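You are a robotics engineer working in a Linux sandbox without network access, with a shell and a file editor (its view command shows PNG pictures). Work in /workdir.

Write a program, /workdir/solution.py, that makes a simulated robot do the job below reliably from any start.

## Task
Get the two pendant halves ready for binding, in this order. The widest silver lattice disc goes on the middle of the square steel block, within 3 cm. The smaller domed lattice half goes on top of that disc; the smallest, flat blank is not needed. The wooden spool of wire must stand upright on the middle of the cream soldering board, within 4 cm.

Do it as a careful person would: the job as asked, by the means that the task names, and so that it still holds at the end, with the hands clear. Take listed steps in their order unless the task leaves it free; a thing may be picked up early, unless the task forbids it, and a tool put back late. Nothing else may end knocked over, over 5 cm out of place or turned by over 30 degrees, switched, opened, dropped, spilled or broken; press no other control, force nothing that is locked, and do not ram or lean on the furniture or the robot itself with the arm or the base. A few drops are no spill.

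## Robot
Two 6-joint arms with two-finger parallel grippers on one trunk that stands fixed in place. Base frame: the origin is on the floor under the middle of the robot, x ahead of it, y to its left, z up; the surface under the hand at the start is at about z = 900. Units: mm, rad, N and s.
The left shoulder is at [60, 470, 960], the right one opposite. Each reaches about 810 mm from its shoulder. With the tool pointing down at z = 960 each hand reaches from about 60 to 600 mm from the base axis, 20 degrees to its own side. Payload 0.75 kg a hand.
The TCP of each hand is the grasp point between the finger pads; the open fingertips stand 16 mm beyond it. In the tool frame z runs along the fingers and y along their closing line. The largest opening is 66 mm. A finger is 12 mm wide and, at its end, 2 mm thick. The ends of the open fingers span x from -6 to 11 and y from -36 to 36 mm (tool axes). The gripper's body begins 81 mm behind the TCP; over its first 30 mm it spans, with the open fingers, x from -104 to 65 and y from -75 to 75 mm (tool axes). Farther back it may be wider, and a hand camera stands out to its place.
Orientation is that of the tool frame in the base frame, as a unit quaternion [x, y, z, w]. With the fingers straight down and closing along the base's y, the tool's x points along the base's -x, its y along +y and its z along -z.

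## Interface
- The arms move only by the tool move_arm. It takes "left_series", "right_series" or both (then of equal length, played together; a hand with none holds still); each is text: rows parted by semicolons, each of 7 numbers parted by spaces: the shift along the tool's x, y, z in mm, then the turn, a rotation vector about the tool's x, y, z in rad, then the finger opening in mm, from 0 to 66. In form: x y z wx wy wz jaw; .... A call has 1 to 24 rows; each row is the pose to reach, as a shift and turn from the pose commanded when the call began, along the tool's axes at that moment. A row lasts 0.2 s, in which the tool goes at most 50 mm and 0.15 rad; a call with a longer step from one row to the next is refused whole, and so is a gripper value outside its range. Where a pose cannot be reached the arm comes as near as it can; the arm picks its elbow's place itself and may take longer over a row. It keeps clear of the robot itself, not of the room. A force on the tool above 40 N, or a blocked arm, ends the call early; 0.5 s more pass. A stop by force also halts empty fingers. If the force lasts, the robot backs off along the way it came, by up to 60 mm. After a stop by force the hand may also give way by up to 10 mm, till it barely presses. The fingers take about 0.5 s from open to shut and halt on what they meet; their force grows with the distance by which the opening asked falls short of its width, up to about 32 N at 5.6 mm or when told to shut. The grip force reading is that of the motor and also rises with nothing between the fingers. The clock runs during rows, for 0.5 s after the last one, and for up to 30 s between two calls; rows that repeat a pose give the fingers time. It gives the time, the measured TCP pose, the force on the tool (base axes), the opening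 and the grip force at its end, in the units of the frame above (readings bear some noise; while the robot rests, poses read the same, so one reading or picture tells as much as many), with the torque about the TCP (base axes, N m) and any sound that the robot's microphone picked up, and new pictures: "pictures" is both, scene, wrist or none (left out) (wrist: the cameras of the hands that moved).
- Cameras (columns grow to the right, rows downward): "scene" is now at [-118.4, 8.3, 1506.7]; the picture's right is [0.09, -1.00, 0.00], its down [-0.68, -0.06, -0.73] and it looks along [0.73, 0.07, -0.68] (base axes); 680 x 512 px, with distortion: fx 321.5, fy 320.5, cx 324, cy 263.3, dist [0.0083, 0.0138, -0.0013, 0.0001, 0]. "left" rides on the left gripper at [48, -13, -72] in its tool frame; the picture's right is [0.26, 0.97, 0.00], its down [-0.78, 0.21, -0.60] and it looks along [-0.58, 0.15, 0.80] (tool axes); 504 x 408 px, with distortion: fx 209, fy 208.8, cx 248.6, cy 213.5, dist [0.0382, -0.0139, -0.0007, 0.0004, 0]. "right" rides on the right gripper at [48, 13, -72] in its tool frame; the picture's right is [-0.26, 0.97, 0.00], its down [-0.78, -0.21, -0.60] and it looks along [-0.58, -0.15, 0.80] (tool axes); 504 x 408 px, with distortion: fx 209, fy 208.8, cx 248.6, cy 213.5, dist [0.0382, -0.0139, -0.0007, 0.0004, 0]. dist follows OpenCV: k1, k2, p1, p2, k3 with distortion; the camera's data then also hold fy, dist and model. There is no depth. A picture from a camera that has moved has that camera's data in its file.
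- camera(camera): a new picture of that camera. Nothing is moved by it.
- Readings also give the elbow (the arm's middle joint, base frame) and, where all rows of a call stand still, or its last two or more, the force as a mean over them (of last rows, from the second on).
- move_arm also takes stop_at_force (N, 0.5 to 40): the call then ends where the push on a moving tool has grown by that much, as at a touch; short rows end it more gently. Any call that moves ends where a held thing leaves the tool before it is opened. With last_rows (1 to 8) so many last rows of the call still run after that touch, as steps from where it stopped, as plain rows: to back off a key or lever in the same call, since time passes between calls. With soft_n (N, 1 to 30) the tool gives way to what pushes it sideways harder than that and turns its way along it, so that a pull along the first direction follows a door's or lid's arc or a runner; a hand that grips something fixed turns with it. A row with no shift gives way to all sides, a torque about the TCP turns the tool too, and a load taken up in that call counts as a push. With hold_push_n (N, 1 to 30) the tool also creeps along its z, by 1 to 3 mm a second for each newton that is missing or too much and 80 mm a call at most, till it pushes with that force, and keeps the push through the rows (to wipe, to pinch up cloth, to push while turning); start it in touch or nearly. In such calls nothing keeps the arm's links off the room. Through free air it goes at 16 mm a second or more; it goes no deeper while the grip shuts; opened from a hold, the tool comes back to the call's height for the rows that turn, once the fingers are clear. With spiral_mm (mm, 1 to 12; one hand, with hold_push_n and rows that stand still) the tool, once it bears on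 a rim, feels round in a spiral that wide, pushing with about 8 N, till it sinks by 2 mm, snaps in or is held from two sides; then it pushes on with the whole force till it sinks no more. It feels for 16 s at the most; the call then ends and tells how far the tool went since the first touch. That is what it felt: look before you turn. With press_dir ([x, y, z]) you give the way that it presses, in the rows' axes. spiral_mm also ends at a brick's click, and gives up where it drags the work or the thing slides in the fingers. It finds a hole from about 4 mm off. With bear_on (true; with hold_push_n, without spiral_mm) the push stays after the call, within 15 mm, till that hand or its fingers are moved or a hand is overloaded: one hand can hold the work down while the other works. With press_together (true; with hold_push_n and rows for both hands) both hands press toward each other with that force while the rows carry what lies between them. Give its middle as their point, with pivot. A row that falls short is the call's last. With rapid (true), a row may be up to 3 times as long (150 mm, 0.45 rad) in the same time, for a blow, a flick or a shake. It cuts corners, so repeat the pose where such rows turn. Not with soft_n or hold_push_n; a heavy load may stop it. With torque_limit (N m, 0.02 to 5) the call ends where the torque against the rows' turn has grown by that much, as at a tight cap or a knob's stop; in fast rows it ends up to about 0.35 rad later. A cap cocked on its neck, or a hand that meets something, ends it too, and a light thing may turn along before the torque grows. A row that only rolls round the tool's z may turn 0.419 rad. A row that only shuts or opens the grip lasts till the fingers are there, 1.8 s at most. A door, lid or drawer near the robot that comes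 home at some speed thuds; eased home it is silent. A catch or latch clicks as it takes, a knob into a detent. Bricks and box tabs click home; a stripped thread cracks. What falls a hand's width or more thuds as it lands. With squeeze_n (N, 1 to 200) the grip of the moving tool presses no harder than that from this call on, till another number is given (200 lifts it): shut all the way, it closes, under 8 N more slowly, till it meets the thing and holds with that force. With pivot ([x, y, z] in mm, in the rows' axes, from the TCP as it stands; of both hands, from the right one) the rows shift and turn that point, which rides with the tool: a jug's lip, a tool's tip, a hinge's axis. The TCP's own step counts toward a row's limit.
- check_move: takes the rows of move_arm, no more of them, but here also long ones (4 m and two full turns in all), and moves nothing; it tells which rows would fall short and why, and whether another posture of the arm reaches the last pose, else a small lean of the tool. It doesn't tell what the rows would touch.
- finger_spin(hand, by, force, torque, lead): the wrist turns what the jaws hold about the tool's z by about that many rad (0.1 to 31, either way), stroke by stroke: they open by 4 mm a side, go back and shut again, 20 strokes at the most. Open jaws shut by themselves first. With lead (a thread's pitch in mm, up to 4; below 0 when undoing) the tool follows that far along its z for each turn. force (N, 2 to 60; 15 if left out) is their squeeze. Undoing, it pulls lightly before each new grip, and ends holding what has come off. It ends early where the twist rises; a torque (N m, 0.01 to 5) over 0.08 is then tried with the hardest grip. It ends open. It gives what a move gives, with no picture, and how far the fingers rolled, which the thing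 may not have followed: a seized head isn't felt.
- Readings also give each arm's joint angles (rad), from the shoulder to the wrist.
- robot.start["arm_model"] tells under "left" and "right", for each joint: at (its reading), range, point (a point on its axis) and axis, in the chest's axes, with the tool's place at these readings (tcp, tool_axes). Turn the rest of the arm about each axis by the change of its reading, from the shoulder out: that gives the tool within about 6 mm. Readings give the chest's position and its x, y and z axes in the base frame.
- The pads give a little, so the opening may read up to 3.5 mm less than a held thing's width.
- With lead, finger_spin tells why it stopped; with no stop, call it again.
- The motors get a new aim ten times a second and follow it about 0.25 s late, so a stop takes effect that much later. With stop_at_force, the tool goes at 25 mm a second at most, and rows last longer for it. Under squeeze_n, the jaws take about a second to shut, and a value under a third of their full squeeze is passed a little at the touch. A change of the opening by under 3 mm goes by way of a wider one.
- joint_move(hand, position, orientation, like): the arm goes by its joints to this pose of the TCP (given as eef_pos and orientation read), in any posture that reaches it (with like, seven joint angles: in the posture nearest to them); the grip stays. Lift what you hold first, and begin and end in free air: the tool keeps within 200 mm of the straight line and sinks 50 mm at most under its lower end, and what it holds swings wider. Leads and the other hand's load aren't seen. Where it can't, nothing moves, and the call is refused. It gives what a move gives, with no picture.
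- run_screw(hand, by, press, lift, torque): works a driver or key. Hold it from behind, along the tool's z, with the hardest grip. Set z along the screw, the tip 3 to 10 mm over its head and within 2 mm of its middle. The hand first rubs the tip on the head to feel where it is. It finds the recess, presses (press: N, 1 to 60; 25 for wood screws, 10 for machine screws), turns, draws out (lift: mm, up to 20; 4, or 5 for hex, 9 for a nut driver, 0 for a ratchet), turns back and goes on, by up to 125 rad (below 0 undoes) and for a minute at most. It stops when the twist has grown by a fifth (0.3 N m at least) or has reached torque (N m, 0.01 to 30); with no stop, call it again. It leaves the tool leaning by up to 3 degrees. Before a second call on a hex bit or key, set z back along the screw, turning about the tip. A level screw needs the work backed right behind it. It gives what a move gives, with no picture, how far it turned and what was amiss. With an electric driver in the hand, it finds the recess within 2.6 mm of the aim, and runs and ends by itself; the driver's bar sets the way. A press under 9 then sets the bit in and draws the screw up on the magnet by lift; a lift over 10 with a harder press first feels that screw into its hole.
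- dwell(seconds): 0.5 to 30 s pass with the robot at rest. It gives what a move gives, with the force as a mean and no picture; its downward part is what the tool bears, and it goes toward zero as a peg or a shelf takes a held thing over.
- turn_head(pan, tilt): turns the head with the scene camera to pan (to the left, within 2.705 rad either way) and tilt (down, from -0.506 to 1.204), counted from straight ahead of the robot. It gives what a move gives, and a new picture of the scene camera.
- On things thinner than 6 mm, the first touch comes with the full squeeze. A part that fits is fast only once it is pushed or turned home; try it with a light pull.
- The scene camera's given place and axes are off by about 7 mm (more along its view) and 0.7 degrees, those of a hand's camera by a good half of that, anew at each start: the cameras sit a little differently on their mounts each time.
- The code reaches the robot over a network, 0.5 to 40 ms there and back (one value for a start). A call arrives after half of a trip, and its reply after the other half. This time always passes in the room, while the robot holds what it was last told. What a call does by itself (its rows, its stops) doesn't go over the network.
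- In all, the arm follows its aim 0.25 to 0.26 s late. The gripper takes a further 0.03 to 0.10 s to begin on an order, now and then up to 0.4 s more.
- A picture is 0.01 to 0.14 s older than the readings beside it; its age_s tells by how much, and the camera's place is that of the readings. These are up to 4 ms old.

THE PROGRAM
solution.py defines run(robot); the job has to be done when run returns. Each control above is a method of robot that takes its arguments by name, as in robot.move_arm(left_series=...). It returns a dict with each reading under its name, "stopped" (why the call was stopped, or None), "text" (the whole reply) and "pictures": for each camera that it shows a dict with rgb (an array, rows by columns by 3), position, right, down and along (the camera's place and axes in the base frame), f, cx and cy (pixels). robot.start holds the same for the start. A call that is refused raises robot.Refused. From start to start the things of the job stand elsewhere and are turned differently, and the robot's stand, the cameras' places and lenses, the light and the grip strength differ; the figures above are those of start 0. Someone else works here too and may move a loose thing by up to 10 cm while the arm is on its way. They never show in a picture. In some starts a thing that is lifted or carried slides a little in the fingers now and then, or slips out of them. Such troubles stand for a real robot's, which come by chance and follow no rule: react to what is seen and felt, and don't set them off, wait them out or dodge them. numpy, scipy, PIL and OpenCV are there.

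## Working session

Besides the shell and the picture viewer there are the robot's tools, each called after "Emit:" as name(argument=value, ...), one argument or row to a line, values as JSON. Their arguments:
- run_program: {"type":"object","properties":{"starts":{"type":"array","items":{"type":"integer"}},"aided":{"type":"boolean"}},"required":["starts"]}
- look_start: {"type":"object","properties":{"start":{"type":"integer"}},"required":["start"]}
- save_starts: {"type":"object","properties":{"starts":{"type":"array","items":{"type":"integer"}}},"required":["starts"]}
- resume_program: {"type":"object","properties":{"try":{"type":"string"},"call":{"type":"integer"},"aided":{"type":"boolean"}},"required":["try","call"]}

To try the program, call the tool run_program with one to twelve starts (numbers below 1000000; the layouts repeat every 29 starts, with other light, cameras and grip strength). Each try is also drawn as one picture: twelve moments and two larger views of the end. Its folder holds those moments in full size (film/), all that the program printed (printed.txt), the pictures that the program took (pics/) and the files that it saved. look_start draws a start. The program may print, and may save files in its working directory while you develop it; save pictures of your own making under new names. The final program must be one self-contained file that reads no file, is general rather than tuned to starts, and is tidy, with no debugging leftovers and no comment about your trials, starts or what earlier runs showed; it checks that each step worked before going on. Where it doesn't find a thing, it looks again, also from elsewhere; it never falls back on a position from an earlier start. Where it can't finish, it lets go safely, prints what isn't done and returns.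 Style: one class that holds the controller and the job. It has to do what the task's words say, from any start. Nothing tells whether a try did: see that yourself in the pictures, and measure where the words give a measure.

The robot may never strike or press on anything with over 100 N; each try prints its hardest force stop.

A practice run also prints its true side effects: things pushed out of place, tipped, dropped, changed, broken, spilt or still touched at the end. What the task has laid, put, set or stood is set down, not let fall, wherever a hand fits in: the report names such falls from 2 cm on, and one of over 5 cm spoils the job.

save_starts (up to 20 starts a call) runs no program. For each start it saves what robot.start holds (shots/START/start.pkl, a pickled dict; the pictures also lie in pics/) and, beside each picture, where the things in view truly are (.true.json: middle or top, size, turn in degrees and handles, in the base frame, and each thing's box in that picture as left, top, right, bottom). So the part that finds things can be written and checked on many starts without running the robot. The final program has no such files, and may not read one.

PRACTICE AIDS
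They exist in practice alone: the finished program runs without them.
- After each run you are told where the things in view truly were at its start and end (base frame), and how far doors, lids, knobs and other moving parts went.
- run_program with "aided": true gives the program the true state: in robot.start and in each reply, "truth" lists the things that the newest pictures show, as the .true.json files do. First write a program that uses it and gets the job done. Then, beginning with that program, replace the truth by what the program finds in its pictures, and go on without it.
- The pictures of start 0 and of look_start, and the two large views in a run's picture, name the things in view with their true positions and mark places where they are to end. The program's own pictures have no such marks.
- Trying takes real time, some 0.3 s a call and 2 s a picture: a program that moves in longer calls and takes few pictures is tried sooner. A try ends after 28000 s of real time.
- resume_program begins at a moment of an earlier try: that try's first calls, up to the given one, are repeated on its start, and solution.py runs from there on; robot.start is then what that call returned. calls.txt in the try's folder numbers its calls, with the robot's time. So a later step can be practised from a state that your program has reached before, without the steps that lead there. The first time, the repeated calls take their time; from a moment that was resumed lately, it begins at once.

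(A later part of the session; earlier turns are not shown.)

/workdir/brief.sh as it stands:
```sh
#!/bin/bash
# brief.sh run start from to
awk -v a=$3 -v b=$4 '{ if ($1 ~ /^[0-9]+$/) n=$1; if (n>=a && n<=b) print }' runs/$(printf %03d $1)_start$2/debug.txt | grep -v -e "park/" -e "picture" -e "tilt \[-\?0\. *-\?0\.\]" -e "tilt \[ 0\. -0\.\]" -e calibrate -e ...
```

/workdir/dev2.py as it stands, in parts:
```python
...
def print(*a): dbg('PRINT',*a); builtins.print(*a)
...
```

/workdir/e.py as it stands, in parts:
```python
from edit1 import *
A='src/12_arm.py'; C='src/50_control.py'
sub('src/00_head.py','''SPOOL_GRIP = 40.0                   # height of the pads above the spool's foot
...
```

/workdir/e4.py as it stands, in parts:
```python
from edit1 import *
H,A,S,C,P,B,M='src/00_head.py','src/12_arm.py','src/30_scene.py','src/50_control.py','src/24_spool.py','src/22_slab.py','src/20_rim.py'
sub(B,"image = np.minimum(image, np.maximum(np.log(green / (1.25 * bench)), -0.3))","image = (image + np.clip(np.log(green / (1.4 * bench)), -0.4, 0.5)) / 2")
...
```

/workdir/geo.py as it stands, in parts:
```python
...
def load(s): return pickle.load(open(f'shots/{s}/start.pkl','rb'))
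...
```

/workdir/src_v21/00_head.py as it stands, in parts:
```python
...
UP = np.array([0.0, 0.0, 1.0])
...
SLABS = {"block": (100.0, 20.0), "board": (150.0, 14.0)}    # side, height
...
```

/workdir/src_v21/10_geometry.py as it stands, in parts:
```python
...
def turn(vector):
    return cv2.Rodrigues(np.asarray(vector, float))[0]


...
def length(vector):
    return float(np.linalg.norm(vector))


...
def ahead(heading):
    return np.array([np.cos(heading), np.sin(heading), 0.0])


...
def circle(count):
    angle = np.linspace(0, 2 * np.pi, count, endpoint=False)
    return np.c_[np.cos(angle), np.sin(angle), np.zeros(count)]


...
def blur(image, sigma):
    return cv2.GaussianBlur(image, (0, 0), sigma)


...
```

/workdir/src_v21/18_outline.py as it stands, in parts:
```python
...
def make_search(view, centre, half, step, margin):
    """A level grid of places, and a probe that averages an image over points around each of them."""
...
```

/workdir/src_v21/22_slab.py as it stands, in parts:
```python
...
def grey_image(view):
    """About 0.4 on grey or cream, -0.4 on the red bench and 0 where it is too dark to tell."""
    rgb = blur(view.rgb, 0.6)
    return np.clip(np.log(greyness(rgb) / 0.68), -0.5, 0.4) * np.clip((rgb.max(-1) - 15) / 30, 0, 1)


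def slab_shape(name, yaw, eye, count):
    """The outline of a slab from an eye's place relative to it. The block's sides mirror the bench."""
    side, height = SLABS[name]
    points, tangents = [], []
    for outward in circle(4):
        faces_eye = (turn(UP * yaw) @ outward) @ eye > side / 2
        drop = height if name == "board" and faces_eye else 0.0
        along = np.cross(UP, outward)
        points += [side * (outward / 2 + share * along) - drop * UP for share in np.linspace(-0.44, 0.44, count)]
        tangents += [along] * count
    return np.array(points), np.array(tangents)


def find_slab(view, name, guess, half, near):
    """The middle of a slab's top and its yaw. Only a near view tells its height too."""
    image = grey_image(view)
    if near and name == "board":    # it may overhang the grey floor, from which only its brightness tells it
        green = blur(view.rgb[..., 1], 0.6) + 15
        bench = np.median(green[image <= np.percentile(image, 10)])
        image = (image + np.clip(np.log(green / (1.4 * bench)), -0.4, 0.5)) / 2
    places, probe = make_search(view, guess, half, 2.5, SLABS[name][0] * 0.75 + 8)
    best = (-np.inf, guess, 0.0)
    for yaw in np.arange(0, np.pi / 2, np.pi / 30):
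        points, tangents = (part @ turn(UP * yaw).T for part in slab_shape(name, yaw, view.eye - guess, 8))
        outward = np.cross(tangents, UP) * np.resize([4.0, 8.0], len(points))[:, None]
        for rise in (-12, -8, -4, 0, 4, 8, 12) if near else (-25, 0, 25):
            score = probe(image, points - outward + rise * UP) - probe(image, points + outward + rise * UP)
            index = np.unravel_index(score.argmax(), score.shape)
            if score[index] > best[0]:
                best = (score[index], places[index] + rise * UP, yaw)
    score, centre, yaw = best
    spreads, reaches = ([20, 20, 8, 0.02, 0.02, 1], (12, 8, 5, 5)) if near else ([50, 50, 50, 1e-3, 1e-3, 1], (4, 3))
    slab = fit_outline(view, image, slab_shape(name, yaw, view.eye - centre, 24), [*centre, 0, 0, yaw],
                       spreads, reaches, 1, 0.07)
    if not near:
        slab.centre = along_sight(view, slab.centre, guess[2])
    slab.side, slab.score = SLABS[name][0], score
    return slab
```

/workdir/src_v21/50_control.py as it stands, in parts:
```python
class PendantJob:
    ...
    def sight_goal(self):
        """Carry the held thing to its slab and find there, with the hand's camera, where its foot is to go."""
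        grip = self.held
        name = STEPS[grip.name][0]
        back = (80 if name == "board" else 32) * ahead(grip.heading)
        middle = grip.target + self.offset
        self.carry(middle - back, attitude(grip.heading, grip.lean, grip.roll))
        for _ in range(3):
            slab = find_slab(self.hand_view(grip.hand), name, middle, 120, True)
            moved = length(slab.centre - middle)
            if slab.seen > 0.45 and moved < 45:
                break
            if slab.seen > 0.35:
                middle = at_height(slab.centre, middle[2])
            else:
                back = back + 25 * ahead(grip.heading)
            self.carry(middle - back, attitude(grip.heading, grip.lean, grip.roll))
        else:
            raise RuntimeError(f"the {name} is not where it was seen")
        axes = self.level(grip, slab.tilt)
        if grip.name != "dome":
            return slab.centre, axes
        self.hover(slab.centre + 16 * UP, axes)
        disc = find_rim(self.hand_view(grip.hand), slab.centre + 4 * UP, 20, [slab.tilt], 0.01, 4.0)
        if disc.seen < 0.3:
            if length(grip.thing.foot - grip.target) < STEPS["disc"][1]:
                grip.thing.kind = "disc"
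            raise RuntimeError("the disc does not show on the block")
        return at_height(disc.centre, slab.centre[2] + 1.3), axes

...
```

```bash
cd /workdir && python3 - <<'EOF'
import re
p='src/22_slab.py'; s=open(p).read()
s=s.replace('''def slab_shape(name, yaw, eye, count):
    """The outline of a slab from an eye's place relative to it. The block's sides mirror the bench."""
    side, height = SLABS[name]
    points, tangents = [], []
    for outward in circle(4):
        faces_eye = (turn(UP * yaw) @ outward) @ eye > side / 2
        drop = height if name == "board" and faces_eye else 0.0
''','''def slab_shape(side, skirt, yaw, eye, count):
    """The outline of a slab's top and of the sides, this deep, that face an eye placed so relative to it."""
    points, tangents = [], []
    for outward in circle(4):
        drop = skirt * ((turn(UP * yaw) @ outward) @ eye > side / 2)
''')
s=s.replace('''    """The middle of a slab's top and its yaw. Only a near view tells its height too."""
    image = grey_image(view)
''','''    """The middle of a slab's top and its yaw. Only a near view tells its height too.

    The block's sides mirror the bench; the board's merge with its top from afar and are darker from near.
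    """
    side, height = SLABS[name]
    skirt = height * (name == "board" and not near)
    image = grey_image(view)
''')
s=s.replace("SLABS[name][0] * 0.75 + 8","side * 0.75 + 8").replace("slab_shape(name, yaw,","slab_shape(side, skirt, yaw,").replace("slab.side, slab.score = SLABS[name][0], score","slab.side, slab.score = side, score")
open(p,'w').write(s)
EOF
bash build.sh; grep -n "\.score" src/*.py
cat > t66.py <<'EOF'
from lib import *
B=pickle.load(open('boards.pkl','rb')); rows=[]
for b in B:
    if 'sight' not in b['tag']: continue
    view=SimpleNamespace(rgb=b['rgb'].astype(np.float32),lens=b['lens'],dist=b['dist'],axes=b['axes'],eye=b['eye']); guess=b['b']-[0,0,3]
    image = grey_image(view)
    green = blur(view.rgb[..., 1], 0.6) + 15
    bench = np.median(green[image <= np.percentile(image, 10)])
    image = (image + np.clip(np.log(green / (1.4 * bench)), -0.4, 0.5)) / 2
    places, probe = make_search(view, guess, 120, 2.5, 150 * 0.75 + 8); S=-9
    for yaw in np.arange(0, np.pi / 2, np.pi / 30):
        points, tangents = (part @ turn(UP * yaw).T for part in slab_shape(150,0, yaw, view.eye - guess, 8))
        outward = np.cross(tangents, UP) * np.resize([4.0, 8.0], len(points))[:, None]
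        for rise in (-12, -8, -4, 0, 4, 8, 12):
            S=np.maximum(S,probe(image, points - outward + rise * UP) - probe(image, points + outward + rise * UP))
    d=np.linalg.norm(places-guess,axis=-1)
    rows.append((int(b['r'].split(':')[0]),int(b['r'].split(':')[1]),length((b['tip']-b['b'])[:2]),S[d<30].max(),S[d>45].max()))
R=np.array(rows); np.set_printoptions(precision=2); print(R[np.argsort(R[:,3]/R[:,4])[:16]])
EOF
python3 t66.py
```

```text
unused [] long []
missing attrs [] unused methods []
src/22_slab.py:50:    slab.side, slab.score = side, score
src/24_spool.py:85:    spool.score, spool.axis, spool.lying = score, frame[2], lying
src/24_spool.py:95:        spool.real = spool.score > 1.1 and spool.seen > 0.45 - 0.05 * lying and abs(spool.centre[2] - guess[2]) < 22
[[ 37.   148.    16.19   0.23   0.2 ]
 [ 37.   148.    35.35   0.29   0.25]
 [ 37.   171.    23.04   0.32   0.28]
 [ 37.   148.    49.92   0.28   0.24]
 [ 37.   171.    20.97   0.29   0.24]
 [ 33.   178.    68.63   0.44   0.36]
 [ 36.   186.    76.95   0.32   0.26]
 [ 37.   171.    34.67   0.35   0.28]
 [ 36.   190.    74.03   0.32   0.25]
 [ 29.   160.    66.7    0.26   0.2 ]
 [ 25.   149.    68.6    0.42   0.34]
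 [ 29.   161.    68.23   0.31   0.24]
 [ 37.   174.    12.98   0.26   0.2 ]
 [ 37.   186.    21.47   0.3    0.23]
 [ 36.   192.    85.28   0.35   0.27]
 [ 36.   192.    76.76   0.37   0.28]]
```

```bash
cd /workdir && for s in 133 148 189; do echo == $s; bash brief.sh 37 $s 0 14 130 | grep -v plan_grip; done
```

```text
== 133
 * read_scene S[628 -196 900]+-2 S[640 516 900]--1 Y[704 -338 900]--1 Y[606 -190 900]--1 Y[682 -432 900]--1 L[678 484 900]+6 L[294
 4 sight_spool/look_down_on r [585 -216 1017] F [-20, -11, -7] 65.9
 * find_spool [622. -184. 900] tilt [0 -0] seen 0.88 score 2.37
 6 examine_spool r [598 -194 959] F [4, 2, 6] 65.9
 T binding w [686, -205, 925] 0
 * find_spool [647 -206 879] tilt [0 2] seen 0.41 score -0.34
PRINT Trouble: looking for the spool at [628. -196.] showed nothing.
 * read_scene S[702 -218 900]+-2 S[646 512 900]--1 Y[712 -346 900]--1 Y[678 -214 900]--1 Y[690 -436 900]--1 L[690 484 900]+6 L[298
 12 sight_spool/look_down_on r [613. -254 1025] F [-20, -7, -7] 65.9
 13 sight_spool/look_down_on r [642 -242 1017] F [-23, -9, -7] 65.9
 * find_spool [689 -203 898] tilt [0 1] seen 0.82 score 2.49
== 148
 * read_scene S[650 72 900]+-1 Y[634 72 900]--1 Y[710 -334 900]--1 Y[738 -244 900]--1 L[412 82 900]+3 L[584 -364 900]+5 L[368 232 
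 5 sight_spool/look_down_on l [546 153 1035] F [-17, 11, -6] 65.9
 6 sight_spool/look_down_on l [589 111 1017] F [-19, 13, -7] 65.9
 * find_spool [636 79 897. ] tilt [-0 -2] seen 0.80 score 1.71
 8 examine_spool l [606 97 975] F [11, -5, 3] 65.9
 T binding w [664, 47, 925] 0
 T binding w [672, 39, 925] 0
 * find_spool [650 68 894] tilt [0 -0] seen 0.80 score 1.46
 10 examine_spool l [618 87 977] F [3, -2, 6] 65.9
 T binding w [687, 25, 925] 0
 * find_spool [686 31 896] tilt [-0 -0] seen 0.72 score 0.46
PRINT Trouble: looking for the spool at [650. 72.] showed nothing.
 * read_scene S[708 24 900]+-1 Y[694 24 900]--1 Y[714 -326 900]--1 Y[724 -236 900]--1 L[414 86 900]+3 L[586 -362 900]+5 L[370 236 
== 189
 * read_scene S[538 14 900]+-2 Y[526 18 900]--1 Y[720 -326 900]--1 Y[708 -242 900]--1 L[566 -394 900]+5 L[406 62 900]+3 L[434 272 
 4 sight_spool/look_down_on l [467 102 1038] F [-15, 15, -8] 66.0
 5 sight_spool/look_down_on l [498. 50 1017] F [-17, 18, -7] 66.0
 * find_spool [550 13 908] tilt [-1 -2. ] seen 0.89 score 2.46
 7 examine_spool l [530 35. 970] F [2, -3, 6] 66.0
 T binding w [512, 7, 925] 0
 * find_spool [522 2 906] tilt [2. 0] seen 0.86 score 2.23
 9 examine_spool l [503 24 964] F [19, -18, 0] 66.0
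 T binding w [477, -10, 925] 0
 * find_spool [531 -8 931] tilt [-0 -2] seen 0.29 score -0.16
PRINT Trouble: looking for the spool at [538. 14.] showed nothing.
 * read_scene S[472 -20 900]+-2 S[688 548 900]--1 Y[458 -10 900]--2 Y[720 -322 900]--1 Y[716 -236 900]--1 L[566 -392 900]+4 L[406 
```

```bash
cd /workdir && python3 - <<'EOF'
p='src/22_slab.py'; s=open(p).read()
s=s.replace("    score, centre, yaw = best\n","    _, centre, yaw = best\n").replace("slab.side, slab.score = side, score","slab.side = side")
open(p,'w').write(s)
p='src/50_control.py'; s=open(p).read()
s=s.replace('back = (80 if name == "board" else 32) * ahead(grip.heading)','back = (SLABS[name][0] / 2 - 16) * ahead(grip.heading)      # just over the near edge, with the rest in view')
open(p,'w').write(s)
EOF
bash build.sh; cp -r src src_v22; bash build.sh dev2.py
```

```text
unused [] long []
missing attrs [] unused methods []
unused ['NAMES'] long []
missing attrs [] unused methods []
```

Emit:
run_program(
  starts=[196,197,198,199,200,201,202,203,204,205,206,207],
)

```text
start 196: the program ran to its end; ended at 191 s after 144 calls; force stops 0; side effects: none; picture: runs/038_start196/film.png
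truly, at the start (base frame, mm): part-formed pendant half middle [451.0, 202.0, 902.0], turned 8.0 degrees; steel bench block top [606.0, 137.0, 920.0], turned -9.0 degrees; finished pendant half middle [310.0, 96.0, 904.0], turned 4.0 degrees; binding wire spool middle [594.0, -2.0, 925.0], turned 33.0 degrees; soldering board top [380.0, -243.0, 914.0], turned 46.0 degrees; soldering board middle [380.0, -243.0, 907.0], turned 48.0 degrees; smallest ball punch middle [610.0, 724.0, 950.0], turned -90.0 degrees; slim ball punch middle [610.0, 672.0, 951.0], turned -90.0 degrees; smaller ball punch middle [610.0, 620.0, 952.0], turned -90.0 degrees; punch rack middle [610.0, 620.0, 920.0], turned -90.0 degrees; small ball punch middle [610.0, 568.0, 953.0], turned -90.0 degrees; medium ball punch middle [610.0, 516.0, 955.0], turned -90.0 degrees; silver ring middle [593.0, -299.0, 906.0], turned -90.0 degrees; silver ring middle [585.0, -323.0, 906.0], turned -90.0 degrees; parts dish middle [605.0, -316.0, 909.0], turned -90.0 degrees; silver ring middle [617.0, -299.0, 906.0], turned -90.0 degrees
truly, at the end (base frame, mm): part-formed pendant half middle [609.0, 135.0, 922.0], turned 21.0 degrees; steel bench block top [606.0, 137.0, 920.0], turned -9.0 degrees; finished pendant half middle [609.0, 133.0, 926.0], turned 29.0 degrees; binding wire spool middle [377.0, -244.0, 939.0], turned 12.0 degrees; soldering board top [380.0, -243.0, 914.0], turned 46.0 degrees; nail brush middle [562.0, -750.0, 917.0], turned -90.0 degrees; smallest ball punch middle [610.0, 724.0, 950.0], turned -90.0 degrees; slim ball punch middle [610.0, 672.0, 951.0], turned -90.0 degrees; gas knob middle [610.0, -546.0, 1056.0], turned to 0.0 degrees (shut 0.0, open 90.0); smaller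 ball punch middle [610.0, 620.0, 952.0], turned -90.0 degrees; spark button middle [601.0, -521.0, 1025.0], slid to -0.0 (shut 0.0, open 5.0)
truly, parts that move: gas knob turns from 0 (shut) to 90 (open) degrees: 0 at the start, 0 to 0 on the way, 0 at the end; spark button slides from 0 (shut) to 5 (open) mm: -0 at the start, -0 to -0 on the way, -0 at the end; chain-nose pliers handle turns from 0 (shut) to 28 (open) degrees: 0 at the start, 0 to 0 on the way, 0 at the end
The disc is 5 mm from the middle of the block.
The dome is 8 mm from the middle of the block.
The spool is 3 mm from the middle of the board.
The job is done.

start 197: the program ran to its end; ended at 165 s after 113 calls; force stops 0; side effects: none; picture: runs/038_start197/film.png
truly, at the start (base frame, mm): part-formed pendant half middle [335.0, 153.0, 902.0], turned -178.0 degrees; steel bench block top [563.0, 192.0, 920.0], turned -14.0 degrees; finished pendant half middle [379.0, 62.0, 904.0], turned -80.0 degrees; binding wire spool middle [628.0, -28.0, 925.0], turned 42.0 degrees; soldering board top [352.0, -102.0, 914.0], turned -16.0 degrees; soldering board middle [352.0, -102.0, 907.0], turned -14.0 degrees; steel bench block middle [563.0, 192.0, 910.0], turned -8.0 degrees; medium doming die middle [560.0, 320.0, 926.0], turned -90.0 degrees; silver ring middle [578.0, -263.0, 906.0], turned -90.0 degrees; silver ring middle [570.0, -287.0, 906.0], turned -90.0 degrees; parts dish middle [590.0, -280.0, 909.0], turned -90.0 degrees; silver ring middle [602.0, -263.0, 906.0], turned -90.0 degrees; silver ring middle [590.0, -301.0, 906.0], turned -90.0 degrees; silver ring middle [610.0, -286.0, 906.0], turned -90.0 degrees
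truly, at the end (base frame, mm): part-formed pendant half middle [565.0, 191.0, 922.0], turned -160.0 degrees; steel bench block top [563.0, 192.0, 920.0], turned -14.0 degrees; finished pendant half middle [567.0, 191.0, 926.0], turned -58.0 degrees; binding wire spool middle [347.0, -103.0, 939.0], turned 47.0 degrees; soldering board top [352.0, -102.0, 914.0], turned -16.0 degrees; nail brush middle [512.0, -750.0, 917.0], turned -90.0 degrees; smallest ball punch middle [560.0, 724.0, 950.0], turned -90.0 degrees; slim ball punch middle [560.0, 672.0, 951.0], turned -90.0 degrees; smaller ball punch middle [560.0, 620.0, 952.0], turned -90.0 degrees; small ball punch middle [560.0, 568.0, 953.0], turned -90.0 degrees; punch rack middle [560.0, 620.0, 920.0], turned -90.0 degrees; medium ball punch middle [560.0, 516.0, 955.0], turned -90.0 degrees
truly, parts that move: gas knob turns from 0 (shut) to 90 (open) degrees: 0 at the start, 0 to 0 on the way, 0 at the end; chain-nose pliers handle turns from 0 (shut) to 28 (open) degrees: 0 at the start, 0 to 0 on the way, 0 at the end; spark button slides from 0 (shut) to 5 (open) mm: -0 at the start, -0 to -0 on the way, -0 at the end
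The disc is 3 mm from the middle of the block.
The dome is 3 mm from the middle of the block.
The spool is 5 mm from the middle of the board.
The job is done.

start 198: the program ran to its end; ended at 166 s after 120 calls; force stops 0; side effects: none; picture: runs/038_start198/film.png
truly, at the start (base frame, mm): part-formed pendant half middle [411.0, 320.0, 902.0], turned 68.0 degrees; steel bench block top [566.0, 192.0, 920.0], turned 122.0 degrees; finished pendant half middle [302.0, 168.0, 904.0], turned 26.0 degrees; binding wire spool middle [497.0, 1.0, 925.0], turned 162.0 degrees; soldering board top [319.0, 25.0, 914.0], turned 25.0 degrees; gas knob middle [502.0, -460.0, 1056.0], turned to 0.0 degrees (shut 0.0, open 90.0); spark button middle [493.0, -434.0, 1025.0], slid to -0.0 (shut 0.0, open 5.0); medium doming die middle [560.0, 370.0, 926.0], turned -90.0 degrees; butane torch middle [508.0, -476.0, 972.0], turned -70.0 degrees; steel bench block middle [566.0, 192.0, 910.0], turned 128.0 degrees; medium ball punch middle [560.0, 566.0, 955.0], turned -90.0 degrees; small ball punch middle [560.0, 618.0, 953.0], turned -90.0 degrees; pendant blank middle [507.0, -340.0, 901.0], turned -90.0 degrees; soldering board middle [319.0, 25.0, 907.0], turned 27.0 degrees; silver ring middle [477.0, -237.0, 906.0], turned -90.0 degrees; silver ring middle [497.0, -251.0, 906.0], turned -90.0 degrees
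truly, at the end (base frame, mm): part-formed pendant half middle [567.0, 190.0, 922.0], turned 64.0 degrees; steel bench block top [566.0, 192.0, 920.0], turned 122.0 degrees; finished pendant half middle [567.0, 185.0, 927.0], turned 50.0 degrees; binding wire spool middle [319.0, 21.0, 939.0], turned 149.0 degrees; soldering board top [319.0, 25.0, 914.0], turned 25.0 degrees; nail brush middle [512.0, -700.0, 917.0], turned -90.0 degrees; slim ball punch middle [560.0, 722.0, 951.0], turned -90.0 degrees; gas knob middle [502.0, -460.0, 1056.0], turned to 0.0 degrees (shut 0.0, open 90.0); smaller ball punch middle [560.0, 670.0, 952.0], turned -90.0 degrees; smallest ball punch middle [560.0, 774.0, 950.0], turned -90.0 degrees; small ball punch middle [560.0, 618.0, 953.0], turned -90.0 degrees; spark button middle [493.0, -434.0, 1025.0], slid to -0.0 (shut 0.0, open 5.0); punch rack middle [560.0, 670.0, 920.0], turned -90.0 degrees; medium ball punch middle [560.0, 566.0, 955.0], turned -90.0 degrees; butane torch middle [508.0, -476.0, 972.0], turned -70.0 degrees
truly, parts that move: gas knob turns from 0 (shut) to 90 (open) degrees: 0 at the start, 0 to 0 on the way, 0 at the end; spark button slides from 0 (shut) to 5 (open) mm: -0 at the start, -0 to -0 on the way, -0 at the end; chain-nose pliers handle turns from 0 (shut) to 28 (open) degrees: 0 at the start, 0 to 0 on the way, 0 at the end
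The disc is 3 mm from the middle of the block.
The dome is 11 mm from the middle of the block.
The spool is 4 mm from the middle of the board.
The job is done.

start 199: the program ran to its end; ended at 153 s after 100 calls; force stops 0; side effects: none; picture: runs/038_start199/film.png
truly, at the start (base frame, mm): part-formed pendant half middle [469.0, 105.0, 902.0], turned 93.0 degrees; steel bench block top [587.0, 90.0, 920.0], turned 154.0 degrees; finished pendant half middle [332.0, 92.0, 904.0], turned -179.0 degrees; binding wire spool middle [583.0, -88.0, 925.0], turned 138.0 degrees; soldering board top [370.0, -131.0, 914.0], turned -159.0 degrees; soldering board middle [370.0, -131.0, 907.0], turned -157.0 degrees; steel bench block middle [587.0, 90.0, 910.0], turned 160.0 degrees; medium doming die middle [610.0, 320.0, 926.0], turned -90.0 degrees; silver ring middle [593.0, -230.0, 906.0], turned -90.0 degrees; silver ring middle [585.0, -254.0, 906.0], turned -90.0 degrees; parts dish middle [605.0, -247.0, 909.0], turned -90.0 degrees; silver ring middle [617.0, -230.0, 906.0], turned -90.0 degrees; silver ring middle [605.0, -268.0, 906.0], turned -90.0 degrees; silver ring middle [625.0, -254.0, 906.0], turned -90.0 degrees
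truly, at the end (base frame, mm): part-formed pendant half middle [589.0, 86.0, 922.0], turned 109.0 degrees; steel bench block top [587.0, 90.0, 920.0], turned 154.0 degrees; finished pendant half middle [588.0, 84.0, 926.0], turned -159.0 degrees; binding wire spool middle [370.0, -126.0, 939.0], turned 153.0 degrees; soldering board top [370.0, -131.0, 914.0], turned -159.0 degrees; nail brush middle [562.0, -750.0, 917.0], turned -90.0 degrees; smallest ball punch middle [610.0, 724.0, 950.0], turned -90.0 degrees; slim ball punch middle [610.0, 672.0, 951.0], turned -90.0 degrees; smaller ball punch middle [610.0, 620.0, 952.0], turned -90.0 degrees
truly, parts that move: chain-nose pliers handle turns from 0 (shut) to 28 (open) degrees: 0 at the start, 0 to 0 on the way, 0 at the end; spark button slides from 0 (shut) to 5 (open) mm: -0 at the start, -0 to -0 on the way, -0 at the end; gas knob turns from 0 (shut) to 90 (open) degrees: 0 at the start, 0 to 0 on the way, 0 at the end
The disc is 4 mm from the middle of the block.
The dome is 9 mm from the middle of the block.
The spool is 6 mm from the middle of the board.
The job is done.

start 200: the program ran to its end; ended at 184 s after 119 calls; force stops 0; side effects: none; picture: runs/038_start200/film.png
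truly, at the start (base frame, mm): part-formed pendant half middle [385.0, 296.0, 902.0], turned 103.0 degrees; steel bench block top [536.0, 179.0, 920.0], turned -56.0 degrees; finished pendant half middle [332.0, 99.0, 904.0], turned 53.0 degrees; binding wire spool middle [605.0, -66.0, 925.0], turned -41.0 degrees; soldering board top [301.0, -183.0, 914.0], turned -82.0 degrees; soldering board middle [301.0, -183.0, 907.0], turned -80.0 degrees; silver ring middle [478.0, -263.0, 906.0], turned -90.0 degrees; steel bench block middle [536.0, 179.0, 910.0], turned -50.0 degrees; silver ring middle [470.0, -287.0, 906.0], turned -90.0 degrees; silver ring middle [502.0, -263.0, 906.0], turned -90.0 degrees; parts dish middle [490.0, -280.0, 909.0], turned -90.0 degrees; medium doming die middle [560.0, 320.0, 926.0], turned -90.0 degrees; silver ring middle [490.0, -301.0, 906.0], turned -90.0 degrees; hand file middle [565.0, -275.0, 911.0], turned -86.0 degrees; silver ring middle [510.0, -287.0, 906.0], turned -90.0 degrees; pendant blank middle [500.0, -390.0, 901.0], turned -90.0 degrees
truly, at the end (base frame, mm): part-formed pendant half middle [537.0, 176.0, 922.0], turned 91.0 degrees; steel bench block top [536.0, 179.0, 920.0], turned -56.0 degrees; finished pendant half middle [538.0, 175.0, 926.0], turned 74.0 degrees; binding wire spool middle [298.0, -182.0, 939.0], turned -26.0 degrees; soldering board top [301.0, -183.0, 914.0], turned -82.0 degrees; gas knob middle [495.0, -510.0, 1056.0], turned to 0.0 degrees (shut 0.0, open 90.0); nail brush middle [512.0, -750.0, 917.0], turned -90.0 degrees; spark button middle [486.0, -484.0, 1025.0], slid to -0.0 (shut 0.0, open 5.0); smallest ball punch middle [560.0, 724.0, 950.0], turned -90.0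 degrees; butane torch middle [501.0, -526.0, 972.0], turned -70.0 degrees; slim ball punch middle [560.0, 672.0, 951.0], turned -90.0 degrees; smaller ball punch middle [560.0, 620.0, 952.0], turned -90.0 degrees; small ball punch middle [560.0, 568.0, 953.0], turned -90.0 degrees; punch rack middle [560.0, 620.0, 920.0], turned -90.0 degrees; medium ball punch middle [560.0, 516.0, 955.0], turned -90.0 degrees
truly, parts that move: gas knob turns from 0 (shut) to 90 (open) degrees: 0 at the start, 0 to 0 on the way, 0 at the end; spark button slides from 0 (shut) to 5 (open) mm: -0 at the start, -0 to -0 on the way, -0 at the end; chain-nose pliers handle turns from 0 (shut) to 28 (open) degrees: 0 at the start, 0 to 0 on the way, 0 at the end
Trouble: the disc is no longer under the hand.
The disc is 2 mm from the middle of the block.
The dome is 9 mm from the middle of the block.
The spool is 3 mm from the middle of the board.
The job is done.

start 201: the program ran to its end; ended at 180 s after 126 calls; force stops 0; side effects: none; picture: runs/038_start201/film.png
truly, at the start (base frame, mm): part-formed pendant half middle [368.0, 298.0, 902.0], turned 170.0 degrees; steel bench block top [517.0, 162.0, 920.0], turned -101.0 degrees; finished pendant half middle [267.0, 83.0, 904.0], turned 149.0 degrees; binding wire spool middle [564.0, 43.0, 925.0], turned -61.0 degrees; soldering board top [363.0, -75.0, 914.0], turned -65.0 degrees; gas knob middle [516.0, -510.0, 1056.0], turned to 0.0 degrees (shut 0.0, open 90.0); spark button middle [507.0, -484.0, 1025.0], slid to -0.0 (shut 0.0, open 5.0); butane torch middle [522.0, -526.0, 972.0], turned -70.0 degrees; steel bench block middle [517.0, 162.0, 910.0], turned -95.0 degrees; pendant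 blank middle [521.0, -390.0, 901.0], turned -90.0 degrees; silver ring middle [491.0, -287.0, 906.0], turned -90.0 degrees; medium doming die middle [560.0, 320.0, 926.0], turned -90.0 degrees; parts dish middle [511.0, -280.0, 909.0], turned -90.0 degrees; soldering board middle [363.0, -75.0, 907.0], turned -63.0 degrees; nail brush middle [512.0, -750.0, 917.0], turned -90.0 degrees; medium ball punch middle [560.0, 516.0, 955.0], turned -90.0 degrees
truly, at the end (base frame, mm): part-formed pendant half middle [516.0, 162.0, 922.0], turned 170.0 degrees; steel bench block top [517.0, 162.0, 920.0], turned -100.0 degrees; finished pendant half middle [517.0, 163.0, 926.0], turned 178.0 degrees; binding wire spool middle [362.0, -77.0, 939.0], turned -80.0 degrees; soldering board top [363.0, -75.0, 914.0], turned -65.0 degrees; nail brush middle [512.0, -750.0, 917.0], turned -90.0 degrees; gas knob middle [516.0, -510.0, 1056.0], turned to 0.0 degrees (shut 0.0, open 90.0); smallest ball punch middle [560.0, 724.0, 950.0], turned -90.0 degrees; slim ball punch middle [560.0, 672.0, 951.0], turned -90.0 degrees; smaller ball punch middle [560.0, 620.0, 952.0], turned -90.0 degrees; spark button middle [507.0, -484.0, 1025.0], slid to -0.0 (shut 0.0, open 5.0); butane torch middle [522.0, -526.0, 972.0], turned -70.0 degrees; small ball punch middle [560.0, 568.0, 953.0], turned -90.0 degrees; punch rack middle [560.0, 620.0, 920.0], turned -90.0 degrees; medium ball punch middle [560.0, 516.0, 955.0], turned -90.0 degrees
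truly, parts that move: gas knob turns from 0 (shut) to 90 (open) degrees: 0 at the start, 0 to 0 on the way, 0 at the end; spark button slides from 0 (shut) to 5 (open) mm: -0 at the start, -0 to -0 on the way, -0 at the end; chain-nose pliers handle turns from 0 (shut) to 28 (open) degrees: 0 at the start, 0 to 0 on the way, 0 at the end
Trouble: the disc is no longer under the hand.
The disc is 1 mm from the middle of the block.
The dome is 4 mm from the middle of the block.
The spool is 2 mm from the middle of the board.
The job is done.

start 202: the program ran to its end; ended at 162 s after 110 calls; force stops 0; side effects: none; picture: runs/038_start202/film.png
truly, at the start (base frame, mm): part-formed pendant half middle [434.0, 67.0, 902.0], turned 10.0 degrees; steel bench block top [535.0, -12.0, 920.0], turned -15.0 degrees; finished pendant half middle [258.0, 19.0, 904.0], turned -16.0 degrees; binding wire spool middle [547.0, -150.0, 925.0], turned -89.0 degrees; soldering board top [338.0, -195.0, 914.0], turned 6.0 degrees; soldering board middle [338.0, -195.0, 907.0], turned 8.0 degrees; steel bench block middle [535.0, -12.0, 910.0], turned -9.0 degrees; silver ring middle [543.0, -346.0, 906.0], turned -90.0 degrees; silver ring middle [535.0, -370.0, 906.0], turned -90.0 degrees; silver ring middle [567.0, -346.0, 906.0], turned -90.0 degrees; parts dish middle [555.0, -363.0, 909.0], turned -90.0 degrees; silver ring middle [555.0, -384.0, 906.0], turned -90.0 degrees; silver ring middle [575.0, -370.0, 906.0], turned -90.0 degrees; medium doming die middle [560.0, 270.0, 926.0], turned -90.0 degrees; hand file middle [630.0, -358.0, 911.0], turned -86.0 degrees; pendant blank middle [565.0, -473.0, 901.0], turned -90.0 degrees
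truly, at the end (base frame, mm): part-formed pendant half middle [534.0, -13.0, 922.0], turned 11.0 degrees; steel bench block top [536.0, -11.0, 920.0], turned -15.0 degrees; finished pendant half middle [534.0, -13.0, 926.0], turned -38.0 degrees; binding wire spool middle [330.0, -194.0, 939.0], turned -70.0 degrees; soldering board top [338.0, -195.0, 914.0], turned 6.0 degrees; nail brush middle [512.0, -800.0, 917.0], turned -90.0 degrees; gas knob middle [560.0, -593.0, 1056.0], turned to 0.0 degrees (shut 0.0, open 90.0); spark button middle [551.0, -568.0, 1025.0], slid to -0.0 (shut 0.0, open 5.0); smallest ball punch middle [560.0, 674.0, 950.0], turned -90.0 degrees; butane torch middle [566.0, -609.0, 972.0], turned -70.0 degrees; slim ball punch middle [560.0, 622.0, 951.0], turned -90.0 degrees; smaller ball punch middle [560.0, 570.0, 952.0], turned -90.0 degrees; punch rack middle [560.0, 570.0, 920.0], turned -90.0 degrees; small ball punch middle [560.0, 518.0, 953.0], turned -90.0 degrees
truly, parts that move: spark button slides from 0 (shut) to 5 (open) mm: -0 at the start, -0 to -0 on the way, -0 at the end; gas knob turns from 0 (shut) to 90 (open) degrees: 0 at the start, 0 to 0 on the way, 0 at the end; chain-nose pliers handle turns from 0 (shut) to 28 (open) degrees: 0 at the start, 0 to 0 on the way, 0 at the end; sweeps drawer slides from 0 (shut) to 260 (open) mm: 0 at the start, 0 to 0 on the way, 0 at the end
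The disc is 3 mm from the middle of the block.
The dome is 4 mm from the middle of the block.
The spool is 8 mm from the middle of the board.
The job is done.

start 203: the program ran to its end; ended at 162 s after 111 calls; force stops 0; side effects: none; picture: runs/038_start203/film.png
truly, at the start (base frame, mm): part-formed pendant half middle [461.0, 305.0, 902.0], turned 46.0 degrees; steel bench block top [600.0, 221.0, 920.0], turned 63.0 degrees; finished pendant half middle [325.0, 286.0, 904.0], turned 131.0 degrees; binding wire spool middle [679.0, 56.0, 925.0], turned -179.0 degrees; soldering board top [400.0, 82.0, 914.0], turned -11.0 degrees; medium doming die middle [610.0, 370.0, 926.0], turned -90.0 degrees; gas knob middle [610.0, -387.0, 1056.0], turned to 0.0 degrees (shut 0.0, open 90.0); spark button middle [601.0, -361.0, 1025.0], slid to -0.0 (shut 0.0, open 5.0); medium ball punch middle [610.0, 566.0, 955.0], turned -90.0 degrees; steel bench block middle [600.0, 221.0, 910.0], turned 69.0 degrees; soldering board middle [400.0, 82.0, 907.0], turned -9.0 degrees; butane torch middle [616.0, -403.0, 972.0], turned -70.0 degrees; nail brush middle [562.0, -700.0, 917.0], turned -90.0 degrees; smaller ball punch middle [610.0, 670.0, 952.0], turned -90.0 degrees; punch rack middle [610.0, 670.0, 920.0], turned -90.0 degrees
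truly, at the end (base frame, mm): part-formed pendant half middle [600.0, 221.0, 922.0], turned 43.0 degrees; steel bench block top [600.0, 221.0, 920.0], turned 63.0 degrees; finished pendant half middle [600.0, 221.0, 926.0], turned 154.0 degrees; binding wire spool middle [401.0, 82.0, 939.0], turned 104.0 degrees; soldering board top [400.0, 82.0, 914.0], turned -11.0 degrees; nail brush middle [562.0, -700.0, 917.0], turned -90.0 degrees; slim ball punch middle [610.0, 722.0, 951.0], turned -90.0 degrees; smaller ball punch middle [610.0, 670.0, 952.0], turned -90.0 degrees; smallest ball punch middle [610.0, 774.0, 950.0], turned -90.0 degrees; small ball punch middle [610.0, 618.0, 953.0], turned -90.0 degrees; punch rack middle [610.0, 670.0, 920.0], turned -90.0 degrees
truly, parts that move: gas knob turns from 0 (shut) to 90 (open) degrees: 0 at the start, 0 to 0 on the way, 0 at the end; spark button slides from 0 (shut) to 5 (open) mm: -0 at the start, -0 to -0 on the way, -0 at the end; chain-nose pliers handle turns from 0 (shut) to 28 (open) degrees: 0 at the start, 0 to 0 on the way, 0 at the end
The disc is 1 mm from the middle of the block.
The dome is 11 mm from the middle of the block.
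The spool is 1 mm from the middle of the board.
The job is done.

start 204: the program ran to its end; ended at 186 s after 131 calls; force stops 0; side effects: none; picture: runs/038_start204/film.png
truly, at the start (base frame, mm): part-formed pendant half middle [295.0, 302.0, 902.0], turned -1.0 degrees; steel bench block top [486.0, 123.0, 920.0], turned -176.0 degrees; finished pendant half middle [317.0, 102.0, 904.0], turned 85.0 degrees; binding wire spool middle [585.0, 31.0, 925.0], turned -177.0 degrees; soldering board top [371.0, -62.0, 914.0], turned -38.0 degrees; soldering board middle [371.0, -62.0, 907.0], turned -36.0 degrees; steel bench block middle [486.0, 123.0, 910.0], turned -170.0 degrees; silver ring middle [482.0, -263.0, 906.0], turned -90.0 degrees; medium doming die middle [560.0, 320.0, 926.0], turned -90.0 degrees; silver ring middle [474.0, -287.0, 906.0], turned -90.0 degrees; silver ring middle [506.0, -263.0, 906.0], turned -90.0 degrees; parts dish middle [494.0, -280.0, 909.0], turned -90.0 degrees; hand file middle [569.0, -275.0, 911.0], turned -86.0 degrees; silver ring middle [494.0, -301.0, 906.0], turned -90.0 degrees; silver ring middle [514.0, -286.0, 906.0], turned -90.0 degrees; medium ball punch middle [560.0, 516.0, 955.0], turned -90.0 degrees
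truly, at the end (base frame, mm): part-formed pendant half middle [489.0, 121.0, 922.0], turned -8.0 degrees; steel bench block top [486.0, 123.0, 920.0], turned -176.0 degrees; finished pendant half middle [489.0, 120.0, 926.0], turned 101.0 degrees; binding wire spool middle [371.0, -62.0, 939.0], turned 163.0 degrees; soldering board top [371.0, -62.0, 914.0], turned -38.0 degrees; nail brush middle [512.0, -750.0, 917.0], turned -90.0 degrees; gas knob middle [499.0, -510.0, 1056.0], turned to 0.0 degrees (shut 0.0, open 90.0); spark button middle [490.0, -484.0, 1025.0], slid to -0.0 (shut 0.0, open 5.0); smallest ball punch middle [560.0, 724.0, 950.0], turned -90.0 degrees; slim ball punch middle [560.0, 672.0, 951.0], turned -90.0 degrees; butane torch middle [505.0, -526.0, 972.0], turned -70.0 degrees; smaller ball punch middle [560.0, 620.0, 952.0], turned -90.0 degrees; small ball punch middle [560.0, 568.0, 953.0], turned -90.0 degrees; punch rack middle [560.0, 620.0, 920.0], turned -90.0 degrees; medium ball punch middle [560.0, 516.0, 955.0], turned -90.0 degrees
truly, parts that move: gas knob turns from 0 (shut) to 90 (open) degrees: 0 at the start, 0 to 0 on the way, 0 at the end; spark button slides from 0 (shut) to 5 (open) mm: -0 at the start, -0 to -0 on the way, -0 at the end; chain-nose pliers handle turns from 0 (shut) to 28 (open) degrees: 0 at the start, 0 to 0 on the way, 0 at the end
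Trouble: the disc is no longer under the hand.
The disc is 3 mm from the middle of the block.
The dome is 1 mm from the middle of the block.
The spool is 1 mm from the middle of the board.
The job is done.

start 205: the program ran to its end; ended at 168 s after 110 calls; force stops 0; side effects: none; picture: runs/038_start205/film.png
truly, at the start (base frame, mm): part-formed pendant half middle [451.0, 289.0, 902.0], turned -116.0 degrees; steel bench block top [638.0, 107.0, 920.0], turned -34.0 degrees; finished pendant half middle [308.0, 41.0, 904.0], turned 92.0 degrees; binding wire spool middle [537.0, 12.0, 925.0], turned -71.0 degrees; soldering board top [370.0, -103.0, 914.0], turned -65.0 degrees; soldering board middle [370.0, -103.0, 907.0], turned -63.0 degrees; medium doming die middle [560.0, 320.0, 926.0], turned -90.0 degrees; steel bench block middle [638.0, 107.0, 910.0], turned -28.0 degrees; silver ring middle [580.0, -263.0, 906.0], turned -90.0 degrees; silver ring middle [572.0, -287.0, 906.0], turned -90.0 degrees; silver ring middle [604.0, -263.0, 906.0], turned -90.0 degrees; parts dish middle [592.0, -280.0, 909.0], turned -90.0 degrees; silver ring middle [592.0, -301.0, 906.0], turned -90.0 degrees; silver ring middle [612.0, -286.0, 906.0], turned -90.0 degrees; medium ball punch middle [560.0, 516.0, 955.0], turned -90.0 degrees
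truly, at the end (base frame, mm): part-formed pendant half middle [639.0, 108.0, 922.0], turned -138.0 degrees; steel bench block top [638.0, 107.0, 920.0], turned -34.0 degrees; finished pendant half middle [641.0, 109.0, 926.0], turned 114.0 degrees; binding wire spool middle [369.0, -100.0, 939.0], turned -90.0 degrees; soldering board top [370.0, -103.0, 914.0], turned -65.0 degrees; nail brush middle [512.0, -750.0, 917.0], turned -90.0 degrees; smallest ball punch middle [560.0, 724.0, 950.0], turned -90.0 degrees; slim ball punch middle [560.0, 672.0, 951.0], turned -90.0 degrees; smaller ball punch middle [560.0, 620.0, 952.0], turned -90.0 degrees; small ball punch middle [560.0, 568.0, 953.0], turned -90.0 degrees; punch rack middle [560.0, 620.0, 920.0], turned -90.0 degrees; medium ball punch middle [560.0, 516.0, 955.0], turned -90.0 degrees; gas knob middle [597.0, -510.0, 1056.0], turned to 0.0 degrees (shut 0.0, open 90.0)
truly, parts that move: gas knob turns from 0 (shut) to 90 (open) degrees: 0 at the start, 0 to 0 on the way, 0 at the end; chain-nose pliers handle turns from 0 (shut) to 28 (open) degrees: 0 at the start, 0 to 0 on the way, 0 at the end
The disc is 3 mm from the middle of the block.
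The dome is 5 mm from the middle of the block.
The spool is 2 mm from the middle of the board.
The job is done.

start 206: the program ran to its end; ended at 166 s after 115 calls; force stops 0; side effects: none; picture: runs/038_start206/film.png
truly, at the start (base frame, mm): part-formed pendant half middle [357.0, 235.0, 902.0], turned -152.0 degrees; steel bench block top [491.0, 194.0, 920.0], turned 81.0 degrees; finished pendant half middle [394.0, 85.0, 904.0], turned -83.0 degrees; binding wire spool middle [634.0, 77.0, 925.0], turned 116.0 degrees; soldering board top [327.0, -112.0, 914.0], turned -156.0 degrees; soldering board middle [327.0, -112.0, 907.0], turned -154.0 degrees; steel bench block middle [491.0, 194.0, 910.0], turned 87.0 degrees; medium doming die middle [560.0, 320.0, 926.0], turned -90.0 degrees; silver ring middle [543.0, -227.0, 906.0], turned -90.0 degrees; silver ring middle [535.0, -251.0, 906.0], turned -90.0 degrees; silver ring middle [567.0, -227.0, 906.0], turned -90.0 degrees; parts dish middle [555.0, -244.0, 909.0], turned -90.0 degrees; silver ring middle [555.0, -265.0, 906.0], turned -90.0 degrees; silver ring middle [575.0, -251.0, 906.0], turned -90.0 degrees; hand file middle [630.0, -239.0, 911.0], turned -86.0 degrees; medium ball punch middle [560.0, 516.0, 955.0], turned -90.0 degrees
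truly, at the end (base frame, mm): part-formed pendant half middle [493.0, 191.0, 922.0], turned -147.0 degrees; steel bench block top [491.0, 194.0, 920.0], turned 81.0 degrees; finished pendant half middle [494.0, 191.0, 926.0], turned -66.0 degrees; binding wire spool middle [327.0, -114.0, 939.0], turned 85.0 degrees; soldering board top [327.0, -112.0, 914.0], turned -156.0 degrees; nail brush middle [512.0, -750.0, 917.0], turned -90.0 degrees; smallest ball punch middle [560.0, 724.0, 950.0], turned -90.0 degrees; slim ball punch middle [560.0, 672.0, 951.0], turned -90.0 degrees; smaller ball punch middle [560.0, 620.0, 952.0], turned -90.0 degrees; small ball punch middle [560.0, 568.0, 953.0], turned -90.0 degrees; punch rack middle [560.0, 620.0, 920.0], turned -90.0 degrees; gas knob middle [560.0, -474.0, 1056.0], turned to 0.0 degrees (shut 0.0, open 90.0); medium ball punch middle [560.0, 516.0, 955.0], turned -90.0 degrees; spark button middle [551.0, -449.0, 1025.0], slid to -0.0 (shut 0.0, open 5.0)
truly, parts that move: gas knob turns from 0 (shut) to 90 (open) degrees: 0 at the start, 0 to 0 on the way, 0 at the end; spark button slides from 0 (shut) to 5 (open) mm: -0 at the start, -0 to -0 on the way, -0 at the end; chain-nose pliers handle turns from 0 (shut) to 28 (open) degrees: 0 at the start, 0 to 0 on the way, 0 at the end
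The disc is 2 mm from the middle of the block.
The dome is 3 mm from the middle of the block.
The spool is 2 mm from the middle of the board.
The job is done.

start 207: the program ran to its end; ended at 217 s after 141 calls; force stops 0; side effects: none; picture: runs/038_start207/film.png
truly, at the start (base frame, mm): part-formed pendant half middle [377.0, 209.0, 902.0], turned -39.0 degrees; steel bench block top [512.0, 194.0, 920.0], turned -139.0 degrees; finished pendant half middle [280.0, 58.0, 904.0], turned -30.0 degrees; binding wire spool middle [611.0, -61.0, 925.0], turned 179.0 degrees; soldering board top [332.0, -167.0, 914.0], turned -2.0 degrees; soldering board middle [332.0, -167.0, 907.0], turned 0.0 degrees; steel bench block middle [512.0, 194.0, 910.0], turned -133.0 degrees; medium doming die middle [560.0, 320.0, 926.0], turned -90.0 degrees; silver ring middle [543.0, -295.0, 906.0], turned -90.0 degrees; silver ring middle [535.0, -319.0, 906.0], turned -90.0 degrees; parts dish middle [555.0, -312.0, 909.0], turned -90.0 degrees; silver ring middle [567.0, -295.0, 906.0], turned -90.0 degrees; silver ring middle [555.0, -333.0, 906.0], turned -90.0 degrees; silver ring middle [575.0, -318.0, 906.0], turned -90.0 degrees; hand file middle [630.0, -307.0, 911.0], turned -86.0 degrees; medium ball punch middle [560.0, 516.0, 955.0], turned -90.0 degrees
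truly, at the end (base frame, mm): part-formed pendant half middle [515.0, 193.0, 922.0], turned -26.0 degrees; steel bench block top [512.0, 194.0, 920.0], turned -139.0 degrees; finished pendant half middle [514.0, 191.0, 926.0], turned -4.0 degrees; binding wire spool middle [330.0, -169.0, 939.0], turned -174.0 degrees; soldering board top [332.0, -167.0, 914.0], turned -2.0 degrees; nail brush middle [512.0, -750.0, 917.0], turned -90.0 degrees; gas knob middle [560.0, -542.0, 1056.0], turned to 0.0 degrees (shut 0.0, open 90.0); smallest ball punch middle [560.0, 724.0, 950.0], turned -90.0 degrees; slim ball punch middle [560.0, 672.0, 951.0], turned -90.0 degrees; spark button middle [551.0, -516.0, 1025.0], slid to -0.0 (shut 0.0, open 5.0); smaller ball punch middle [560.0, 620.0, 952.0], turned -90.0 degrees; butane torch middle [566.0, -558.0, 972.0], turned -70.0 degrees; small ball punch middle [560.0, 568.0, 953.0], turned -90.0 degrees; punch rack middle [560.0, 620.0, 920.0], turned -90.0 degrees; medium ball punch middle [560.0, 516.0, 955.0], turned -90.0 degrees
truly, parts that move: gas knob turns from 0 (shut) to 90 (open) degrees: 0 at the start, 0 to 0 on the way, 0 at the end; spark button slides from 0 (shut) to 5 (open) mm: -0 at the start, -0 to -0 on the way, -0 at the end; chain-nose pliers handle turns from 0 (shut) to 28 (open) degrees: 0 at the start, 0 to 0 on the way, 0 at the end
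Trouble: stopped in row 11 (left hand): the held thing left the tool; the commanded pose is now the measured one.
Trouble: stopped in row 5 (left hand): the held thing left the tool; the commanded pose is now the measured one.
The disc is 2 mm from the middle of the block.
The dome is 2 mm from the middle of the block.
The spool is 4 mm from the middle of the board.
The job is done.
```

```bash
cd /workdir && for s in 200 201 204; do echo == $s; bash brief.sh 38 $s 3 17 100 | grep -v -e plan_grip -e bowl -e read_scene; done
```

```text
== 200
 4 examine_half/look_down_on l [363 298 1019] F [2, -0, 7] 66.1
 * find_rim [380 293 903] tilt [-0 2] seen 0.91 score 0.00
 6 examine_half/look_aslant l [380 293 941] F [2, -0, 6] 66.1
 * find_rim [383 301 903] tilt [-0 1] seen 0.94 score 0.00
 8 half/reach l [383 300. 915] F [1, -1, 7] 56.0
 * find_rim [391 309 911] tilt [-0 1] seen 0.07 score 0.00
PRINT Trouble: the disc is no longer under the hand.
 13 examine_half/look_down_on l [350 391 1020] F [13, -4, 5] 66.1
 * find_rim [367. 389 904] tilt [-1. 2] seen 0.93 score 0.00
 15 examine_half/look_aslant l [367 390 942] F [2, 0, 8] 66.1
 * find_rim [370. 393 903] tilt [-1 1] seen 0.91 score 0.00
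 17 half/reach l [369 392 915] F [1, -0, 8] 56.0
== 201
 4 examine_half/look_down_on l [368 314 1020] F [0, 0, 5] 66.0
 * find_rim [369 298 902] tilt [-1 -0] seen 0.92 score 0.00
 6 examine_half/look_aslant l [369 298 940] F [0, -0, 5] 66.0
 * find_rim [365 296 904] tilt [0 -0] seen 0.92 score 0.00
 8 half/reach l [365 296 916] F [1, 1, 6] 56.0
 * find_rim [373. 286 909] tilt [0 -0] seen 0.11 score 0.00
PRINT Trouble: the disc is no longer under the hand.
 13 examine_half/look_down_on l [301 272 1018] F [0, -0, 5] 66.0
 * find_rim [303 258 902] tilt [-0 -0] seen 0.90 score 0.00
 15 examine_half/look_aslant l [304 257 940] F [0, 0, 6] 66.0
 * find_rim [303 259 903] tilt [0 -0] seen 0.94 score 0.00
 17 half/reach l [303 259 916] F [1, 0, 6] 56.0
== 204
 4 examine_half/look_down_on l [289 312 1020] F [11, -5, 5] 66.0
 * find_rim [298 290 905] tilt [-2 -2] seen 0.92 score 0.00
 6 examine_half/look_aslant l [298 290 944] F [0, 0, 5] 66.0
 * find_rim [293 293 909. ] tilt [-2 -1] seen 0.93 score 0.00
 8 half/reach l [293 292 920] F [-0, -1, 7] 56.0
 * find_rim [303 300 916] tilt [-2 -1] seen 0.12 score 0.00
PRINT Trouble: the disc is no longer under the hand.
 13 examine_half/look_down_on l [334 272 1019] F [1, -0, 6] 66.0
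 * find_rim [342 248 905] tilt [-2. -2] seen 0.88 score 0.00
 15 examine_half/look_aslant l [343 247 944] F [1, 0, 6] 66.0
 * find_rim [338 252 908] tilt [-2 -1] seen 0.93 score 0.00
 17 half/reach l [339 250 920] F [-0, -1, 6] 56.0
```

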